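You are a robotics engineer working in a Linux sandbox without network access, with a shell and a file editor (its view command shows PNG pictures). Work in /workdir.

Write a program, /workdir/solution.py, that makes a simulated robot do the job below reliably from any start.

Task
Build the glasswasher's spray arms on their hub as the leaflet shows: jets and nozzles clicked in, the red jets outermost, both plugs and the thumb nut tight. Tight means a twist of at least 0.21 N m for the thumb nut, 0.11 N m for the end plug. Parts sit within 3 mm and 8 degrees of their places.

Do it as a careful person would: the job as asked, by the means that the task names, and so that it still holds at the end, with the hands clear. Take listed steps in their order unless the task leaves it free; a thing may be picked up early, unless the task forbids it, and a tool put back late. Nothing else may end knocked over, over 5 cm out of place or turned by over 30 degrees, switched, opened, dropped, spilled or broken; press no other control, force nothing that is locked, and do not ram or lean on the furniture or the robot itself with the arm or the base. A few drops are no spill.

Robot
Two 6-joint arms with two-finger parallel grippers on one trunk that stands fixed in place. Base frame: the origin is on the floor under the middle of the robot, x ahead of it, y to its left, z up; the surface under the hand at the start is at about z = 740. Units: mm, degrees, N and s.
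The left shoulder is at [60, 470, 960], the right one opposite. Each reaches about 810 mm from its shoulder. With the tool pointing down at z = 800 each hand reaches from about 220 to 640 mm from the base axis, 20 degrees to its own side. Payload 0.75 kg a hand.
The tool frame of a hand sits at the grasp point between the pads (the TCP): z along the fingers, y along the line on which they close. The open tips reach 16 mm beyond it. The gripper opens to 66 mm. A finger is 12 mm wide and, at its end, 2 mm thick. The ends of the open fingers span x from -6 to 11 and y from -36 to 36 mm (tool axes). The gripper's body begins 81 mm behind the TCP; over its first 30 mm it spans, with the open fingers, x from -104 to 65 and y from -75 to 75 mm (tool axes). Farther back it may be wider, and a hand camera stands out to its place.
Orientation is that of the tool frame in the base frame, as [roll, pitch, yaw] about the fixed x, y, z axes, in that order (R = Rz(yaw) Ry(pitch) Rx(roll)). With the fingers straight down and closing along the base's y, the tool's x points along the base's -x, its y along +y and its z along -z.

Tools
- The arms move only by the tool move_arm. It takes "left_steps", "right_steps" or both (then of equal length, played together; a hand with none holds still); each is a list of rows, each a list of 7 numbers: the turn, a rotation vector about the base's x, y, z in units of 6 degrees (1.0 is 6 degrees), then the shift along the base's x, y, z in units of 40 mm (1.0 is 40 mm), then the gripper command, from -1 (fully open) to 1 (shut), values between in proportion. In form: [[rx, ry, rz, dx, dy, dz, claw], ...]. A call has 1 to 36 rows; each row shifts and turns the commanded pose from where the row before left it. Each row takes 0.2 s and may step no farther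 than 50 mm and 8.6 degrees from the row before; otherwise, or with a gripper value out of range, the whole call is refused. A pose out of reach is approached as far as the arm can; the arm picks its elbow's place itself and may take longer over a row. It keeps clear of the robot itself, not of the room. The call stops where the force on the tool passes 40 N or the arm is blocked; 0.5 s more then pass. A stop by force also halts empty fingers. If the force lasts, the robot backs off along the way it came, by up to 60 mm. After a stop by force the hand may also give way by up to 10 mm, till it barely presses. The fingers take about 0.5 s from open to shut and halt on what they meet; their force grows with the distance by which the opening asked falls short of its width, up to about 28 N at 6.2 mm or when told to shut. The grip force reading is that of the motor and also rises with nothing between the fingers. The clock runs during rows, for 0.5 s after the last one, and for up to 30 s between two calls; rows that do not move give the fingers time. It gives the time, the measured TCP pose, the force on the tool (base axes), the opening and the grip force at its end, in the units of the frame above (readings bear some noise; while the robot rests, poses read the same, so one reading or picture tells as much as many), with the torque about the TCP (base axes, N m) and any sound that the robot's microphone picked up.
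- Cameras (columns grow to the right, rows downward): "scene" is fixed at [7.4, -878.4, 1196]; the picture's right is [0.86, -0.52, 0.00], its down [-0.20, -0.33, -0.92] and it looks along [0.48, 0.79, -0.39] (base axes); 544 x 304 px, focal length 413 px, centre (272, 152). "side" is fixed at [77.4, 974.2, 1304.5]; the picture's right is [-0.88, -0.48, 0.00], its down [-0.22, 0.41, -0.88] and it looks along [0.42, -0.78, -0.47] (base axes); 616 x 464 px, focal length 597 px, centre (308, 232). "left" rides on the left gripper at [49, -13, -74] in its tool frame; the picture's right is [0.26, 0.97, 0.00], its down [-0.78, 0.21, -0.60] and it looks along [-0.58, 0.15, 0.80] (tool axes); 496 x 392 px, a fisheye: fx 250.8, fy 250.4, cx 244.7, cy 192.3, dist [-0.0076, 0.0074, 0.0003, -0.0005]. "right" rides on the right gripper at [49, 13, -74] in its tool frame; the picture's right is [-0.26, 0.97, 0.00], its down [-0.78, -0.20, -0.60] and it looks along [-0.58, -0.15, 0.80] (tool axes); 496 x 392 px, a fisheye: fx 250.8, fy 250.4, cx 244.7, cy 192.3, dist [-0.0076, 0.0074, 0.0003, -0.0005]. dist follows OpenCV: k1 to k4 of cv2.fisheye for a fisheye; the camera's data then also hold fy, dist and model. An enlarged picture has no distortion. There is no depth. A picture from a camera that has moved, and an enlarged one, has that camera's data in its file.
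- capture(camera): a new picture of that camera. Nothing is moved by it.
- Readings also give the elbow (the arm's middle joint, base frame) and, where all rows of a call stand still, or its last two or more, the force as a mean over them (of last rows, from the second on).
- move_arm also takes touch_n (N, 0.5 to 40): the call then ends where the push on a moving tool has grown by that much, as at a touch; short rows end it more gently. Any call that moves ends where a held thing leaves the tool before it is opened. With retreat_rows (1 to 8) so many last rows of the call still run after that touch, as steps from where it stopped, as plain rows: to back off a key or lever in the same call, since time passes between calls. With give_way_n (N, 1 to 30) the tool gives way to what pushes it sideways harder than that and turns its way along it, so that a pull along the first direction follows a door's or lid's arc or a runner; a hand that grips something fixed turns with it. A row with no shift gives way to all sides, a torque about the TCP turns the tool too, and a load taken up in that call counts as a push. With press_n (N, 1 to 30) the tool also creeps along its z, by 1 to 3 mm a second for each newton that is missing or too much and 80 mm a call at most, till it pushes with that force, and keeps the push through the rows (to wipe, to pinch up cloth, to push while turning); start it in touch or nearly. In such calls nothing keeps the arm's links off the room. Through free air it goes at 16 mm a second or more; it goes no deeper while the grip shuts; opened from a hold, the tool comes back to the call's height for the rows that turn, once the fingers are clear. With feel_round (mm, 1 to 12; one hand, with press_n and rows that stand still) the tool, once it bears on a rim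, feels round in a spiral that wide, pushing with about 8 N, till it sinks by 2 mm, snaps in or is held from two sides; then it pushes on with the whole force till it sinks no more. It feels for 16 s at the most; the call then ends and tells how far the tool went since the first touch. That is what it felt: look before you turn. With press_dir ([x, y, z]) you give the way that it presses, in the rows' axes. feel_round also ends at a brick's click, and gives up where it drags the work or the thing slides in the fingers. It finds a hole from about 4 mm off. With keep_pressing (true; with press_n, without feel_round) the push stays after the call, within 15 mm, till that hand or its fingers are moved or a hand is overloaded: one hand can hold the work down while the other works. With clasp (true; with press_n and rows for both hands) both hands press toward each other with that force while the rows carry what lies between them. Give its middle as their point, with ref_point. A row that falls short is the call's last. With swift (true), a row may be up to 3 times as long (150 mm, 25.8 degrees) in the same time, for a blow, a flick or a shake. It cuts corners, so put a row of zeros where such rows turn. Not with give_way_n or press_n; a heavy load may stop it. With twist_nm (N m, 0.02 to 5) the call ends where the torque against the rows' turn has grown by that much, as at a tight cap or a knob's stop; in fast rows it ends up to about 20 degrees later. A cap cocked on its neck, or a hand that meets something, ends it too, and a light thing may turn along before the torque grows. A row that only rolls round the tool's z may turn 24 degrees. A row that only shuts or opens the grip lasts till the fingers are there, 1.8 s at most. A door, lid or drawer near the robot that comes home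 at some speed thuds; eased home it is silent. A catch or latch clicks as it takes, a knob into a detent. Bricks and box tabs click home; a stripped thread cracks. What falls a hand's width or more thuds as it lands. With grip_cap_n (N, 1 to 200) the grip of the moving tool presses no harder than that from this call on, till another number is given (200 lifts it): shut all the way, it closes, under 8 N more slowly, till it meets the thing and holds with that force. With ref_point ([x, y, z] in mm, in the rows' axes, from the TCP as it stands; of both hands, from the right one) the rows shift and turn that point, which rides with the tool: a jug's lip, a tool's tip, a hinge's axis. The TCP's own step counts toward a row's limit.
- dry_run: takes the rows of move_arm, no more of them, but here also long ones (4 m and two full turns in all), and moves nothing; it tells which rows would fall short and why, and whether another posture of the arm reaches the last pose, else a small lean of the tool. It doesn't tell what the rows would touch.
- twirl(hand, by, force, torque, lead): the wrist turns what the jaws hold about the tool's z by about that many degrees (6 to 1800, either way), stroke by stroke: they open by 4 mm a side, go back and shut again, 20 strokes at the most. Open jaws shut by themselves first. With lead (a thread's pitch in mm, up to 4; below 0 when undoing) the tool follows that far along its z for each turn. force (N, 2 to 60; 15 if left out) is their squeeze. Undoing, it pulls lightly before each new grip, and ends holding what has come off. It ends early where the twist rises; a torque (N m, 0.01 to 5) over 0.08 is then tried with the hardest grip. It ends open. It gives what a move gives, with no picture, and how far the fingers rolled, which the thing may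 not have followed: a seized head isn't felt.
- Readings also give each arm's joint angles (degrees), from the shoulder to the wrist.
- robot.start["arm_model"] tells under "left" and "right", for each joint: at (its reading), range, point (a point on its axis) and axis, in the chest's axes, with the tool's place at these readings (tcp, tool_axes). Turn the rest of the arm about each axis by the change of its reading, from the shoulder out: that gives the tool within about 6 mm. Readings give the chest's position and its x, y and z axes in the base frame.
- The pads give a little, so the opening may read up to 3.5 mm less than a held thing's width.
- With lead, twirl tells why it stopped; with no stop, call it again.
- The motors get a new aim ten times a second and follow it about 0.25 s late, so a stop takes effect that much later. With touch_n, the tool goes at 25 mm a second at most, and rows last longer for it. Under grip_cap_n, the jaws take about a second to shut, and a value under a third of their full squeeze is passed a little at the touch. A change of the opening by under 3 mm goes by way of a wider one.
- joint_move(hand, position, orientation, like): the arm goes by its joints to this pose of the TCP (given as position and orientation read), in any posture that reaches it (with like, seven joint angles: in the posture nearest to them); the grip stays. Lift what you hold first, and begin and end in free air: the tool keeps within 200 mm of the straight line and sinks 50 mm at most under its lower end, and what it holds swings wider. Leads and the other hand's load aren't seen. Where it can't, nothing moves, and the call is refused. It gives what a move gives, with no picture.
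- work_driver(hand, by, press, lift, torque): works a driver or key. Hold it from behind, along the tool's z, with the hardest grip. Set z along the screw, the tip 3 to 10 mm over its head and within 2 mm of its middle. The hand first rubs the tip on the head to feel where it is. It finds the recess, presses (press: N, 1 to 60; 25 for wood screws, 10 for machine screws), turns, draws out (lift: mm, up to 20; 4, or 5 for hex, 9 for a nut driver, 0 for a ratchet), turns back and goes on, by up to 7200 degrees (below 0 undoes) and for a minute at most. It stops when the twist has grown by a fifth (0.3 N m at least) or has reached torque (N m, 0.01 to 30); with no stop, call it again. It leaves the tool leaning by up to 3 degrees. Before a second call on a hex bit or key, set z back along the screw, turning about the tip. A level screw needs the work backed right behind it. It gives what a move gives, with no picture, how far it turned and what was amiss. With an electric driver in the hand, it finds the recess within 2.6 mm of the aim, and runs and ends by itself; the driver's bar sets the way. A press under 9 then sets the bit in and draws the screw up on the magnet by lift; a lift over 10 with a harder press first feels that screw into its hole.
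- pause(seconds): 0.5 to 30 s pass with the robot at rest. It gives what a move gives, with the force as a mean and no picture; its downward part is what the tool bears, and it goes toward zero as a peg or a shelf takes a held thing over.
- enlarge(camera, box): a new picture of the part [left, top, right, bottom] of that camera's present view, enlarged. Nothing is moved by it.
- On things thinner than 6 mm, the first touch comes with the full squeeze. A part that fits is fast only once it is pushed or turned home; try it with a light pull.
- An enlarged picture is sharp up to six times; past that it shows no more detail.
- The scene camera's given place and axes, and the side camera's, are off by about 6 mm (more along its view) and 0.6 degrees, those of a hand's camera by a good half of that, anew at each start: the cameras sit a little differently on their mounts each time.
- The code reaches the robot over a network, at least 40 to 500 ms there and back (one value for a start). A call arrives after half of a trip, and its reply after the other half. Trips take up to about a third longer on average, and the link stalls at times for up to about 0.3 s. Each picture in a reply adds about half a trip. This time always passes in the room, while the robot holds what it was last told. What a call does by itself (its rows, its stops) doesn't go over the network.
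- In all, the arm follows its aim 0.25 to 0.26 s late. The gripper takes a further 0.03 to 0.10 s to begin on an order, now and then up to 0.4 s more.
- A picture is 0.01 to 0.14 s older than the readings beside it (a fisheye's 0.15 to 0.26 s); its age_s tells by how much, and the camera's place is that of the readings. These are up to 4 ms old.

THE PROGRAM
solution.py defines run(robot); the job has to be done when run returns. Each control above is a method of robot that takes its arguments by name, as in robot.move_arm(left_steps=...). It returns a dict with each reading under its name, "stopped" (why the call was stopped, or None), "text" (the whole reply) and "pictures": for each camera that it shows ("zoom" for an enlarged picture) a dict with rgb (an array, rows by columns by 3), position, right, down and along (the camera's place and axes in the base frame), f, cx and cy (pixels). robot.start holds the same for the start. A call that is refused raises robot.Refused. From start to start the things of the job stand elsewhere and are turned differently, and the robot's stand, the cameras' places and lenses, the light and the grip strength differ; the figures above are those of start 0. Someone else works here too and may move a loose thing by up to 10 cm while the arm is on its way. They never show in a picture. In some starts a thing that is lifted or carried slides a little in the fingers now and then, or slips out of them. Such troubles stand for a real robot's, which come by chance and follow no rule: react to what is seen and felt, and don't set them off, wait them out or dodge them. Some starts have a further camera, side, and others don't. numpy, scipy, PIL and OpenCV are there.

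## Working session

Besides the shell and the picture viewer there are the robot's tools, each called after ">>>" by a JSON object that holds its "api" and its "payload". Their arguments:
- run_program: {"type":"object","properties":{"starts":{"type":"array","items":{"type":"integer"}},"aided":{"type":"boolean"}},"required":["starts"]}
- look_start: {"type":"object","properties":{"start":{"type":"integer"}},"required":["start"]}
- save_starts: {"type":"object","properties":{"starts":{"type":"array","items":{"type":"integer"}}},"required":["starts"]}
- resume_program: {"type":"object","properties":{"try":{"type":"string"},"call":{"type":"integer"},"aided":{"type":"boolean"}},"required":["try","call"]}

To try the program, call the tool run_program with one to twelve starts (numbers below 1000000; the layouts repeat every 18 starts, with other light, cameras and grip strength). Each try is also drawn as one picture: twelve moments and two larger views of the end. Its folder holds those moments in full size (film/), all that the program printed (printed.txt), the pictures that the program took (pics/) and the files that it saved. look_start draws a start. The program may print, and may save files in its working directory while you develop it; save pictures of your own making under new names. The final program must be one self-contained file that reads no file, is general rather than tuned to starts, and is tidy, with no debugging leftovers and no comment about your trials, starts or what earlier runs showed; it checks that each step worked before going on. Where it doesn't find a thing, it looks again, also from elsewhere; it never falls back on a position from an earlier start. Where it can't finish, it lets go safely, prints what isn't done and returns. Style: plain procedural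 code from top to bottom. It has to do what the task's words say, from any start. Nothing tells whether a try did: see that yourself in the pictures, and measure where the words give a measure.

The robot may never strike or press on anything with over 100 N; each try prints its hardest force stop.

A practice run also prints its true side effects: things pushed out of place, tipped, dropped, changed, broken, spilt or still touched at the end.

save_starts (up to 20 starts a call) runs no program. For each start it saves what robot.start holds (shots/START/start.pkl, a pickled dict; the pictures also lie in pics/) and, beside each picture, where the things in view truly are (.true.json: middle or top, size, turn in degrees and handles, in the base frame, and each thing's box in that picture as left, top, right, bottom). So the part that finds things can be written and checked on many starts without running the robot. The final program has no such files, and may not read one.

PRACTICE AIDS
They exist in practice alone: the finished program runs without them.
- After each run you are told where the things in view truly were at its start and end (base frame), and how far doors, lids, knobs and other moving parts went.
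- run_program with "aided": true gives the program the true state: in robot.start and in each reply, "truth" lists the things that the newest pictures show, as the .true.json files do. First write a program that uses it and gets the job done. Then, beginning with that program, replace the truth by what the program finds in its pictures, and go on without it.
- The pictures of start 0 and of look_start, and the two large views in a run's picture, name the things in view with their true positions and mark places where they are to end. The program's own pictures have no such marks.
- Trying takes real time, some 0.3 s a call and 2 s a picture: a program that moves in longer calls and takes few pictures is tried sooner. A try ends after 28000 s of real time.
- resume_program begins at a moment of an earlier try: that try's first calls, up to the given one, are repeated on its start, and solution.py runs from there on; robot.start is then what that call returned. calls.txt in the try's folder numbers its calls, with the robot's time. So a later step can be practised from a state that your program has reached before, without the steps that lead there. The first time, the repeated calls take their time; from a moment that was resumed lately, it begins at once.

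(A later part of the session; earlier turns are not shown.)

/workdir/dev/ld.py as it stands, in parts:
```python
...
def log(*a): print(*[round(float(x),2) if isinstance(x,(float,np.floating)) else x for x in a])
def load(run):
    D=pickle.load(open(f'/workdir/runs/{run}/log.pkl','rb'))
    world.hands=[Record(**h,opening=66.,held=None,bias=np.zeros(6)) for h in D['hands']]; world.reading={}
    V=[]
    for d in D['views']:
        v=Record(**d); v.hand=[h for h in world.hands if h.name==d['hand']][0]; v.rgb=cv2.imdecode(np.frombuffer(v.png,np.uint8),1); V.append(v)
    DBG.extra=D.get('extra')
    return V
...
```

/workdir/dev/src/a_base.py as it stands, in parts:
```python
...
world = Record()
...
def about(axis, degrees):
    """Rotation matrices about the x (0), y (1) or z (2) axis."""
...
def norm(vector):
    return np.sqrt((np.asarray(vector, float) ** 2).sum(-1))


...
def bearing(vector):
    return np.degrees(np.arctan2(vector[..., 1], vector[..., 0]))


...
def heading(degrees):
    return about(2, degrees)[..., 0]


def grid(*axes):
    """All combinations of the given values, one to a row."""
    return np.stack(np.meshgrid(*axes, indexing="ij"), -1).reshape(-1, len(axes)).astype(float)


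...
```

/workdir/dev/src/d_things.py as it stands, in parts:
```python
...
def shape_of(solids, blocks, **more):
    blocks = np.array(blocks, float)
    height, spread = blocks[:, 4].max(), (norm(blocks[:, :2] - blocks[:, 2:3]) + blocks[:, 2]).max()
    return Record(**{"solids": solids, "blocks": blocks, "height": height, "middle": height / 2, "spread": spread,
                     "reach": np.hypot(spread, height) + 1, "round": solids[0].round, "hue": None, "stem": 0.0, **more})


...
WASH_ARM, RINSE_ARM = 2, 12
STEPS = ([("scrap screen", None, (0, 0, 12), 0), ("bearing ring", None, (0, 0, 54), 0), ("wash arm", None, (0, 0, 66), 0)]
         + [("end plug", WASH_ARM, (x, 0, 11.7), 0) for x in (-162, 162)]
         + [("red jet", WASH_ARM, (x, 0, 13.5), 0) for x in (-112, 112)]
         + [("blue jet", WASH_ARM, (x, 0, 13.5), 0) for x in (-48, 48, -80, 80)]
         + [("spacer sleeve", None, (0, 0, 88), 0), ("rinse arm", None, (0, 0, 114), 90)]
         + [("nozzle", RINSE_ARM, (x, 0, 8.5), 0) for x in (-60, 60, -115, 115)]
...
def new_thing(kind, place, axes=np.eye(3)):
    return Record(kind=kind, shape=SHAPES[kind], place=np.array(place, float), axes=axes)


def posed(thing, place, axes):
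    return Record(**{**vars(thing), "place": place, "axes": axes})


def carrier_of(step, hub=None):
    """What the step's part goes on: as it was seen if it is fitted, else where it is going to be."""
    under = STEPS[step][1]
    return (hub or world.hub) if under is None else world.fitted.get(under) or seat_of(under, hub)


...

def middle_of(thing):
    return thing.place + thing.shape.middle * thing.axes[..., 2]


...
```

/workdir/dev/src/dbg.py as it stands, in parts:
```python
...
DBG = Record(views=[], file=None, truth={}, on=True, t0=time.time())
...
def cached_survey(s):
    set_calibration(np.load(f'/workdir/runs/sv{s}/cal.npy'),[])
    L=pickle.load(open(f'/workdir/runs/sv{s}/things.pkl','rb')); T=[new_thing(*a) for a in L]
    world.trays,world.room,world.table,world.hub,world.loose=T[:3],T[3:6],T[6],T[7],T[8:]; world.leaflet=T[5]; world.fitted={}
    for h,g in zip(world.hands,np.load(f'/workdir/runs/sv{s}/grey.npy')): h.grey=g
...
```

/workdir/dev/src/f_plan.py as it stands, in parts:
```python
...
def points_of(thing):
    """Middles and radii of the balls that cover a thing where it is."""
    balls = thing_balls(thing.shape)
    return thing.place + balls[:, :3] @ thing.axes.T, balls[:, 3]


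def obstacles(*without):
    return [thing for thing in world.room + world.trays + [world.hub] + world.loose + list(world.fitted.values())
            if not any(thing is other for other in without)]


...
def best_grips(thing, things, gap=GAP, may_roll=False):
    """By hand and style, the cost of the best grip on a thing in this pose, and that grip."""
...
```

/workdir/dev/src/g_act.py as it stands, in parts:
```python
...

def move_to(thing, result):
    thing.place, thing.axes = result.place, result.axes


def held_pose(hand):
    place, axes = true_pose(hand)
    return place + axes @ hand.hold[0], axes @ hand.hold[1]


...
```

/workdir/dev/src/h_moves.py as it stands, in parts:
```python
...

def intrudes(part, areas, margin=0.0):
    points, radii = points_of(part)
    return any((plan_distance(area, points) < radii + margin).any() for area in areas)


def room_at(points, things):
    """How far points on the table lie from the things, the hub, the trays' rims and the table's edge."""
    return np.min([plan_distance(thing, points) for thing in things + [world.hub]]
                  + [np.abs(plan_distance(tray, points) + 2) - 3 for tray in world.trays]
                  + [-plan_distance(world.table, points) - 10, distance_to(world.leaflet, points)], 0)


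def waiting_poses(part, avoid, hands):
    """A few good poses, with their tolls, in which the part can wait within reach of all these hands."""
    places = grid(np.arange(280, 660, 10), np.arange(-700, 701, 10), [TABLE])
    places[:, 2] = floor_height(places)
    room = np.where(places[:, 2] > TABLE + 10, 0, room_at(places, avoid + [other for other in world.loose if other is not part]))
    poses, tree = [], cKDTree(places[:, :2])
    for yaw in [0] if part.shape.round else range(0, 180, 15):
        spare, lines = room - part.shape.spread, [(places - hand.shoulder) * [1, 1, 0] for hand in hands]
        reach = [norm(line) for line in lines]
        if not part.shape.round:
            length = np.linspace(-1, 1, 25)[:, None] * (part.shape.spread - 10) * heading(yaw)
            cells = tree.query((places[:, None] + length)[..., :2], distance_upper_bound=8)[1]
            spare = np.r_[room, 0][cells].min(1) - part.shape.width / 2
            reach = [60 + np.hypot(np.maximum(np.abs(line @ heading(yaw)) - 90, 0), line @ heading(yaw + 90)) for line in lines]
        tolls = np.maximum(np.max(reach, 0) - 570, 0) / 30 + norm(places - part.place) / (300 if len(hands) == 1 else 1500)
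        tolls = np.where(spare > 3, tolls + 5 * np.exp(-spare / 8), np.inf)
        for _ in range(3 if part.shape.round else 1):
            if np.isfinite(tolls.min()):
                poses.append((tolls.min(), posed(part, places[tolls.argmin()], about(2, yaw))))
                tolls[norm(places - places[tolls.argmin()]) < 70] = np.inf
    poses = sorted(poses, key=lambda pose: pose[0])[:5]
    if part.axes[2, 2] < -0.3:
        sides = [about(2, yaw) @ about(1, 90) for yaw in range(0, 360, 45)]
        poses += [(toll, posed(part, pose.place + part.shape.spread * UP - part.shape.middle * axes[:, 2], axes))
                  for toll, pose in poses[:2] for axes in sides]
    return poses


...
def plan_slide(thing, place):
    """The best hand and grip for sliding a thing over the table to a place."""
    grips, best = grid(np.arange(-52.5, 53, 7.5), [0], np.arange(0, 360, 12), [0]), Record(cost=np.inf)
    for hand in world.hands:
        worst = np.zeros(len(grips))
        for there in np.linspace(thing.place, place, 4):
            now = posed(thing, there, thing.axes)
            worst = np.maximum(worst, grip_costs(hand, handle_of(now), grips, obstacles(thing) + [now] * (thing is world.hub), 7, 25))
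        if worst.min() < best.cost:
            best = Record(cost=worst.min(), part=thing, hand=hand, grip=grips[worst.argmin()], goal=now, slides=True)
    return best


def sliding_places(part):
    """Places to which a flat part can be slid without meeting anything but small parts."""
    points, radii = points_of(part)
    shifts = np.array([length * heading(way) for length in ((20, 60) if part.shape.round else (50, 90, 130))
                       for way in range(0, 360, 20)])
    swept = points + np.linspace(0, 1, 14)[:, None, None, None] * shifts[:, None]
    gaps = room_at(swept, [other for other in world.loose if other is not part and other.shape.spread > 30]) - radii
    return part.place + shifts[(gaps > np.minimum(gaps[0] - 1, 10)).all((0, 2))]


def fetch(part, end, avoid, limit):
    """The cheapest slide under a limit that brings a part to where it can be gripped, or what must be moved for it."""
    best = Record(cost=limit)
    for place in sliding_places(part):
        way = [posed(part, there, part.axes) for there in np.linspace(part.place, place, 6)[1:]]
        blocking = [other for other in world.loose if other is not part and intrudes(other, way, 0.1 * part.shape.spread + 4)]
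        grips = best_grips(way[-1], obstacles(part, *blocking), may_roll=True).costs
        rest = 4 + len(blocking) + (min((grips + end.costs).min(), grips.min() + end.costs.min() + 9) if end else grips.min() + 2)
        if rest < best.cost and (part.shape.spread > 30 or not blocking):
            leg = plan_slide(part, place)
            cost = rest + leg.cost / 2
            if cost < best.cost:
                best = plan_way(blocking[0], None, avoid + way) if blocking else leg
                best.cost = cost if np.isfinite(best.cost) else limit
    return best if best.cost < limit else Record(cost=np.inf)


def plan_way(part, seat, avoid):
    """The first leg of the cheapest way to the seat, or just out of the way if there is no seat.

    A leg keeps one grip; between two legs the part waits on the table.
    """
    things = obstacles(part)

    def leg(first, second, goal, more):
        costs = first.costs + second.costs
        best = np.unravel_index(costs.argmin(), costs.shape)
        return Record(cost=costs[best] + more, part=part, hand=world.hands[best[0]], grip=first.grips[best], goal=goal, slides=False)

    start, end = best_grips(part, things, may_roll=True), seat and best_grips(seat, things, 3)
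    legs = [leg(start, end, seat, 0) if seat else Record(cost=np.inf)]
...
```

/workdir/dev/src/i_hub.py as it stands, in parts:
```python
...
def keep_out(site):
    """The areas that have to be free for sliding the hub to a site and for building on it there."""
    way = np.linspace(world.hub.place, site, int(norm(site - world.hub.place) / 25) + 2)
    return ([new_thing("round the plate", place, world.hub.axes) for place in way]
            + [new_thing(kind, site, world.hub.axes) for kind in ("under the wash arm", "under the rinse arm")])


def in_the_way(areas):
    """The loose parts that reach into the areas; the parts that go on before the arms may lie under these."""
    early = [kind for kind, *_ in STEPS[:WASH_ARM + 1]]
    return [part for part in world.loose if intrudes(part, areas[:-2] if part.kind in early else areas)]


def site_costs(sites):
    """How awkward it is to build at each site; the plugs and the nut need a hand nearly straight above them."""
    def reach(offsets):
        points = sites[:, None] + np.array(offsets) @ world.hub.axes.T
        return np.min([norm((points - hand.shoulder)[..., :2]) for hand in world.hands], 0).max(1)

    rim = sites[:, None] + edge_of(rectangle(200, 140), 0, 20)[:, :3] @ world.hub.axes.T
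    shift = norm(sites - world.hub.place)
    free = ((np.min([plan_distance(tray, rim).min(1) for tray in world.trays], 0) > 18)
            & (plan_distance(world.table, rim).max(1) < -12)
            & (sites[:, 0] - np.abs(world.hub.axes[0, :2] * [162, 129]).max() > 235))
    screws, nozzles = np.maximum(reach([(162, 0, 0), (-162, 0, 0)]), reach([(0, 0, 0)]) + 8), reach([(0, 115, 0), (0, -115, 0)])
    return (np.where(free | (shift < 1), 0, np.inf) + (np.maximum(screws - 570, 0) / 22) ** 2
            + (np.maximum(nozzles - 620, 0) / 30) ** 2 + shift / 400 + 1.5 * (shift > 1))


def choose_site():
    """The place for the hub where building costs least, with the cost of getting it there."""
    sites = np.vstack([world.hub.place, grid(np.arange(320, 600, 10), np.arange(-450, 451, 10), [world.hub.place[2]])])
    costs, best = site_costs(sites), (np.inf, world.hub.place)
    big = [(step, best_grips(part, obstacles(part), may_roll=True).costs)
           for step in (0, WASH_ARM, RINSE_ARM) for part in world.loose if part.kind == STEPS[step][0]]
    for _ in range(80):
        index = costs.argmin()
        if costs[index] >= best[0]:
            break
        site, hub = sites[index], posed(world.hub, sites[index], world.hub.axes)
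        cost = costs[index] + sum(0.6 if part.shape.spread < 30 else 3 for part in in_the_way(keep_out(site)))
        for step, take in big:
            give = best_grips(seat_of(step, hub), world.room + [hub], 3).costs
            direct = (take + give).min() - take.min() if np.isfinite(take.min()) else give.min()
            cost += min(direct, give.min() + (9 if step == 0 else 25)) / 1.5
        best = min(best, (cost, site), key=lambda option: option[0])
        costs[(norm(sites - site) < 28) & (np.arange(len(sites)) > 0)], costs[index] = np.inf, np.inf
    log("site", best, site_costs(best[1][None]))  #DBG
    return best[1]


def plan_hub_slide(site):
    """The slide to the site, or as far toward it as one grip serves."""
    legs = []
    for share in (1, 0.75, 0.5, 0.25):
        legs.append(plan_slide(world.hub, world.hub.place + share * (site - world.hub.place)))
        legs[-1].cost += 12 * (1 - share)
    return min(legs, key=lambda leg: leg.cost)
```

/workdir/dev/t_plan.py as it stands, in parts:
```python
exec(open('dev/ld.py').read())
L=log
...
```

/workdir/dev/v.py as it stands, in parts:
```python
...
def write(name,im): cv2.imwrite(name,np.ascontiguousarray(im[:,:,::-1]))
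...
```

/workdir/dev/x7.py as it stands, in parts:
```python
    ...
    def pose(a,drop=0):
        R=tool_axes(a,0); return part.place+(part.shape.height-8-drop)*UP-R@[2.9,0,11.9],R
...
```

```bash
cd /workdir && python3 - <<'E'
p='dev/src/i_hub.py'; s=open(p).read()
s=s.replace(".max() > 235))",".max() > 225))")
a=s.index("def choose_site"); b=s.index("def plan_hub_slide")
s=s[:a]+'''def building_cost(site):
    """What it costs to clear the site and to put the screen and both arms on there; thought through, not done."""
    hub, loose, areas = world.hub, world.loose, keep_out(site)
    cost = 0.6 * len(in_the_way(areas))
    world.loose = [posed(part, part.place, part.axes) for part in loose if not part.shape.small]
    for part in in_the_way(areas):
        leg = plan_way(part, None, areas)
        cost += leg.cost + 1
        move_to(part, leg.goal or part)
    world.hub = posed(hub, site, hub.axes)
    for step in (0, WASH_ARM, RINSE_ARM):
        cost += sum(min(plan_way(part, seat_of(step), []).cost, 60) / 1.5 for part in loose_for(step))
        world.loose = [part for part in world.loose if part.kind != STEPS[step][0]]
        world.fitted[step] = seat_of(step)
    world.hub, world.loose, world.fitted = hub, loose, {}
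    return cost


def choose_site():
    """The place for the hub where building costs least, with the cost of getting it there."""
    sites = np.vstack([world.hub.place, grid(np.arange(320, 600, 10), np.arange(-450, 451, 10), [world.hub.place[2]])])
    costs, best = site_costs(sites), (np.inf, world.hub.place)
    for _ in range(40):
        index = costs.argmin()
        if costs[index] + 3 >= best[0]:
            break
        best = min(best, (costs[index] + building_cost(sites[index]), sites[index]), key=lambda option: option[0])
        costs[(norm(sites - sites[index]) < 35) & (np.arange(len(sites)) > 0)], costs[index] = np.inf, np.inf
    log("site", best, site_costs(best[1][None]))  #DBG
    return best[1]


'''+s[b:]
open(p,'w').write(s)

p='dev/src/d_things.py'; s=open(p).read()
s=s.replace('''"round": solids[0].round, "hue": None, "stem": 0.0, **more})''','''"round": solids[0].round, "small": spread < 30, "hue": None,
                     "stem": 0.0, **more})''')
a=s.index("def carrier_of"); b=s.index("def middle_of")
s=s[:a]+'''def move_to(thing, pose):
    thing.place, thing.axes = pose.place, pose.axes


def carrier_of(step):
    """What the step's part goes on: as it was seen if it is fitted, else where it is going to be."""
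    under = STEPS[step][1]
    return world.hub if under is None else world.fitted.get(under) or seat_of(under)


def seat_of(step):
    (kind, _, place, yaw), carrier = STEPS[step], carrier_of(step)
    return new_thing(kind, carrier.place + carrier.axes @ place, carrier.axes @ about(2, yaw))


def loose_for(step):
    return [part for part in world.loose if part.kind == STEPS[step][0]]


'''+s[b:]
open(p,'w').write(s)
p='dev/src/g_act.py'; s=open(p).read()
a=s.index("def move_to"); b=s.index("def held_pose"); s=s[:a]+s[b:]
open(p,'w').write(s)

p='dev/src/h_moves.py'; s=open(p).read()
s=s.replace("room_at(places, avoid + [other for other in world.loose if other is not part]))","room_at(places, avoid + staying(part)))")
s=s.replace('''def room_at(''','''def staying(part):
    """The loose parts that are not moved to make room for this one: small ones make room for large ones."""
    return [other for other in world.loose if other is not part and (part.shape.small or not other.shape.small)]


def blockers(part, poses):
    """The small parts that have to be moved before a large one can take these poses."""
    return [other for other in world.loose if other.shape.small and not part.shape.small and intrudes(other, poses, 20)]


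def room_at(''')
a=s.index("def sliding_places"); 
s=s[:a]+'''def sliding_places(part):
    """Places to which a flat part can be slid."""
    points, radii = points_of(part)
    shifts = np.array([length * heading(way) for length in ((20, 60) if part.shape.round else (50, 90, 130))
                       for way in range(0, 360, 20)])
    gaps = room_at(points + np.linspace(0, 1, 14)[:, None, None, None] * shifts[:, None], staying(part)) - radii
    return part.place + shifts[(gaps > np.minimum(gaps[0] - 1, 10)).all((0, 2))]


def way_of(part, goal):
    return [posed(part, place, part.axes) for place in np.linspace(part.place, goal.place, 6)[1:]]


def plan_fetch(part, end, things, limit):
    """The cheapest slide under a limit that brings a part to where it can be gripped."""
    best = Record(cost=limit)
    for place in sliding_places(part):
        there = posed(part, place, part.axes)
        grips = best_grips(there, things, may_roll=True).costs
        rest = (4 + len(blockers(part, way_of(part, there)))
                + (min((grips + end.costs).min(), grips.min() + end.costs.min() + 9) if end else grips.min() + 2))
        if rest < best.cost:
            leg = plan_slide(part, place)
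            leg.cost = rest + leg.cost / 2
            best = min(best, leg, key=lambda option: option.cost)
    return best if best.cost < limit else NO_WAY


def plan_way(part, seat, avoid):
    """The first leg of the cheapest way to the seat, or just out of the way if there is no seat.

    A leg keeps one grip; between two legs the part waits on the table.
    """
    def leg(first, second, goal, more):
        costs = first.costs + second.costs
        best = np.unravel_index(costs.argmin(), costs.shape)
        return Record(cost=costs[best] + more, part=part, hand=world.hands[best[0]], grip=first.grips[best], goal=goal,
                      slides=False)

    things = obstacles(part)
    start, end = best_grips(part, things, may_roll=True), seat and best_grips(seat, things, 3)
    legs = [NO_WAY, leg(start, end, seat, 0)] if seat else [NO_WAY]
    things = obstacles(*world.loose) + staying(part)
    if legs[-1].cost > 5 and np.isfinite(start.costs.min()):
        taker = world.hands[start.costs.min(1).argmin()]
        stops = [Record(toll=toll + len(blockers(part, [pose])), pose=pose, on=best_grips(pose, things),
                        off=best_grips(pose, things, may_roll=True))
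                 for hands in (world.hands, [taker]) for toll, pose in waiting_poses(part, avoid, hands)]
        onward = np.array([leg(stop.off, end, seat, 3).cost if seat else 0 for stop in stops])
        if seat:
            between = np.array([[leg(a.off, b.on, None, 3 + b.toll).cost for b in stops] for a in stops])
            onward = np.minimum(onward, (between + onward).min(-1, initial=np.inf))
        legs += [leg(start, stop.on, stop.pose, rest + stop.toll / 2) for stop, rest in zip(stops, onward)]
    best = min(legs, key=lambda option: option.cost)
    if best.cost > 7 and start.costs.min() > 3 and not part.shape.stem and part.axes[2, 2] > 0.9:
        best = min(best, plan_fetch(part, end, things, best.cost), key=lambda option: option.cost)
    if best.goal is not None and best.goal is not seat:
        poses = way_of(part, best.goal) if best.slides else [best.goal]
        for other in blockers(part, poses):
            return plan_way(other, None, avoid + poses, 22)
    return best


'''
s=s.replace("def plan_way(part, seat, avoid):","def plan_way(part, seat, avoid):").replace("return plan_way(other, None, avoid + poses, 22)","return plan_way(other, None, avoid + [widened(pose, 22) for pose in poses])")
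s=s.replace('''def intrudes(''','''NO_WAY = Record(cost=np.inf, goal=None)


def widened(thing, margin):
    """The area that a thing covers, with a margin."""
    blocks = thing.shape.blocks[:1] + [margin, margin, margin, 0, 0, 0]
    return Record(place=thing.place, axes=thing.axes, shape=shape_of(thing.shape.solids, blocks))


def intrudes(''')
s=s.replace("def intrudes(part, areas, margin=0.0):","def intrudes(part, areas):").replace("< radii + margin).any()","< radii).any()")
s=s.replace('''    return [other for other in world.loose if other.shape.small and not part.shape.small and intrudes(other, poses, 20)]''','''    areas = [] if part.shape.small else [widened(pose, 20) for pose in poses]
    return [other for other in world.loose if other.shape.small and intrudes(other, areas)]''')
s=s.replace("np.arange(0, 360, 12), [0]), Record(cost=np.inf)","np.arange(0, 360, 12), [0]), NO_WAY")
s=s.replace("leg = plan_slide(part, place)\n            leg.cost = rest + leg.cost / 2\n            best = min(best, leg, key","leg = plan_slide(part, place)\n            best = min(best, Record(**{**vars(leg), \"cost\": rest + leg.cost / 2}), key")
open(p,'w').write(s)
p='dev/src/i_hub.py'; s=open(p).read()
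a=s.index("    legs = []\n    for share")
s=s[:a]+'''    legs = [(plan_slide(world.hub, world.hub.place + share * (site - world.hub.place)), share) for share in (1, 0.75, 0.5, 0.25)]
    return min(legs, key=lambda option: option[0].cost - 12 * option[1])[0]


'''
open(p,'w').write(s)
E
export OMP_NUM_THREADS=1 OPENBLAS_NUM_THREADS=1; (python3 dev/t_plan.py 0,1,2,3,4,5,6,7,8 > /tmp/a.txt 2>&1 &  python3 dev/t_plan.py 9,10,11,12,13,14,15,16,17 > /tmp/b.txt 2>&1; wait); cat /tmp/a.txt /tmp/b.txt
```

```text
0 [501. 116.] 77 -> [430. 100.] c1.7 blue/r8:0 thru/l0:0 | lS45:2 
     [4]r8:4>l8:0 [6]r22:5>l15+:0 [10]r30:5>l8+:0 t3
1 [546.  -1.] 89 -> [430.  80.] c1.9 red /r8:0 spac/l15:1 thru/l0:1 | rS45:2 
     [4]r8:4>l15:0 [6]r15:5>l15+:1 [10]r0:5>l15+:1 t5
2 [ 558. -206.] 8 -> [ 400. -220.] c1.9 nozz/r8:0 | rS45:2 
     [2]r8:0>l22:7>r15r:1 [11]l15:4>r15:0 [12]l22+:6>r15:1 [17]l0:4>r8:1 t18
3 [451.  24.] 96 -> [420.  60.] c1.6 red /r8:0 | rS45:2 
     [18]l52:6 t2
4 [501.  57.] 88 -> [400. 100.] c1.8 blue/r8:0 thru/l0:0 nozz/l8:0 blue/l8:1 red /l15:1 | rS45:2 
     [2]l8:0>lS38:6>l15:1 [4]r0:5>l15:0 [6]r0:5>l15+:1 [10]r15:4>l15+:0 t12
5 [438. 168.] 92 -> [360.  90.] c1.8 red /l0:1 end /l15:1 | lS45:2 
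     [2]l30:2>l22:1>l8:0>lS30:5>l15:1 [6]l45+:5 t8
6 [560. 150.] 157 -> [430. 190.] c7.5 | lS45:2 
     [0]r8:1>r15:1>r8:1>r15:5>l30:1 [3]r8:4>l15:0 [4]r52+:7 [6]r0:4>l15+:1 [8]r8:4>l15+:0 [9]r15:4>l15+:0 [10]r8:4>l15+:1 [15]r15+:5>l15+:1 [18]r52+:7 t9
7 [571.  48.] 107 -> [440.  60.] c1.8 spac/l0:0 blue/l8:0 nozz/r8:0 | lS45:2 
     [15]r8:5>l15+:1 t4
8 [503. 171.] 85 -> [400.  70.] c1.9 nozz/r8:0 thum/l0:0 | lS45:2 
     [2]l38:3>r38:2>lS38:5>l15:1 [4]r45:10>l0:0 [6]r8:5>l8+:0 t6
9 [579.  85.] 178 -> [390. 150.] c2.8 nozz/l8:0 nozz/l15:1 end /l8:1 end /l8:0 rins/l0+:1 | lS45:2 
     [5]r0:4>l15+:1 [9]r8:4>l15+:0 [15]r0:4>l15+:1 t15
10 [572. 139.] 130 -> [410. 250.] c2.0 nozz/l8:0 thru/l8:0 spac/l0:1 bear/l15+:1 | lS45:2 
     [0]l8:1>r8:1>r15:1>r15:5>l30:1 [4]r15:4>l8:0 [5]r0:4>l15+:0 [6]r0:4>l8+:1 [8]r15:4>l15+:1 [9]r15:4>l15+:0 [10]r45:7>l15+:1 [14]r0:4>l15+:0 [15]r8:4>l15+:0 [17]r8:4>l8:1 t14
11 [569.  53.] 56 -> [410.  30.] c1.9 spac/l8:0 end /r8:1 bear/l22+:1 wash/l8:1 | lS45:2 
     [4]r8:4>l8:0 [6]r-38+:5 [10]r45+:7 t18
12 [500. 145.] 89 -> [390. 110.] c1.8 red /l15:0 red /l0:1 blue/l8:1 | lS45:2 
     [4]r8:5>l8:0 t5
13 [553. 145.] 54 -> [440. 140.] c1.8 blue/l0:1 red /l0:1 nozz/r15:1 | lS45:2 
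     [4]r0:5>l22:1 [6]r0:5>l22+:1 [10]r30:7>l30+:2 t5
14 [536.  19.] 4 -> [ 390. -170.] c2.4 blue/r15:0 nozz/r0:0 end /r0:0 blue/r15:0 blue/r8:1 | rS45:2 
     [2]l8:1>l15:7>r8r:2 [10]r45+:6 t14
15 [451. -50.] 18 -> [390.  90.] c2.4 spac/l0:1 bear/l15+:1 | rS45:2 
     [4]r15:4>l8:0 t2
16 [ 475. -293.] 62 -> [ 475. -293.] c0.6 red /r0:1 
     [11]l0:4>r15:0 [12]l22+:7>r30+r:2 [17]l15:5>r8:1 t20
17 [ 560. -185.] 109 -> [ 420. -100.] c1.9 red /r0:0 bear/l15+:1 | rS45:2 
     [12]:inf t32
```

```bash
cd /workdir && cat > /tmp/t.py <<'E'
exec(open('dev/ld.py').read())
load('sv17'); cached_survey(17); log=lambda *a:0
for site in [(420,-100),(480,-190),(520,-200),(500,-140),(560,-185),(450,-220),(380,-70)]:
    hub=world.hub; site=np.r_[site,hub.place[2]]; c=site_costs(site[None])[0],building_cost(site); world.hub=posed(hub,site,hub.axes); o=[]; L=world.loose; world.loose=[p for p in L if not p.shape.small]
    for st in (2,12):
        p=loose_for(st)[0]; W=waiting_poses(p,[],world.hands); o.append((round(plan_way(p,seat_of(st),[]).cost,1),[(round(t,1),w.place[:2].round(),round(bearing(w.axes[:,0])),best_grips(w,obstacles(p),may_roll=True).costs.min(1)) for t,w in W[:2]])); world.fitted[st]=seat_of(st); world.loose=[q for q in world.loose if q is not p]
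    print(site[:2],np.array(c),str(o).replace('array','').replace('np.float64','')); world.hub=hub; world.fitted={}; world.loose=L
E
python3 /tmp/t.py
```

```text
[ 420. -100.] [1.9 6.3] [((1.0), [((7.3), ([ 560., -140.]), 105, ([inf,  1.])), ((8.0), ([ 560., -150.]), 90, ([inf, 0.6]))]), ((5.3), [((2.8), ([290., -90.]), 90, ([0.3, 0.1])), ((4.0), ([ 320., -120.]), 105, ([1. , 0.4]))])]
[ 480. -190.] [1.7 8.6] [((6.5), [((2.5), ([480.,   0.]), 0, ([0.9, 0.9])), ((2.7), ([470., -20.]), 165, ([0.7, 0.9]))]), ((5.1), [((1.7), ([440.,   0.]), 0, ([3.8, 3.8])), ((1.8), ([ 310., -110.]), 90, ([0.5, 0.1]))])]
[ 520. -200.] [3.1 9.2] [((6.5), [((2.5), ([480.,   0.]), 0, ([0.9, 0.9])), ((2.9), ([480., -20.]), 165, ([0.8, 1. ]))]), ((5.1), [((1.7), ([440.,   0.]), 0, ([0.7, 0.7])), ((1.8), ([ 310., -110.]), 90, ([0.5, 0.1]))])]
[ 500. -140.] [5.2 8.6] [((6.5), [((3.2), ([ 310., -150.]), 90, ([1. , 0.1])), ((3.2), ([ 350., -140.]), 105, ([1. , 0.1]))]), ((5.1), [((1.8), ([ 310., -110.]), 90, ([0.5, 0.1])), ((2.0), ([ 340., -110.]), 105, ([0.5, 0.1]))])]
[ 560. -185.] [11.9  9.8] [((6.6), [((2.5), ([480.,   0.]), 0, ([0.9, 0.9])), ((3.2), ([ 310., -150.]), 90, ([1. , 0.1]))]), ((5.1), [((1.7), ([440.,   0.]), 0, ([0.5, 0.5])), ((1.8), ([ 310., -110.]), 90, ([0.5, 0.1]))])]
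[ 450. -220.] [ 1.8 10.3] [((6.5), [((2.5), ([480.,   0.]), 0, ([0.9, 0.9])), ((2.6), ([470., -30.]), 165, ([0.8, 0.7]))]), ((5.8), [((1.7), ([440.,   0.]), 0, ([1. , 2.7])), ((1.8), ([ 310., -110.]), 90, ([0.8, 0.1]))])]
[380. -70.] [ inf 41.8] [((0.4), [((6.5), ([ 520., -140.]), 105, ([inf, 0.4])), ((6.8), ([ 560., -130.]), 120, ([inf, 1.4]))]), (inf, [((5.0), ([560., -70.]), 135, ([4.9, 4. ])), ((5.1), ([540., -90.]), 120, ([inf,  2.]))])]
```

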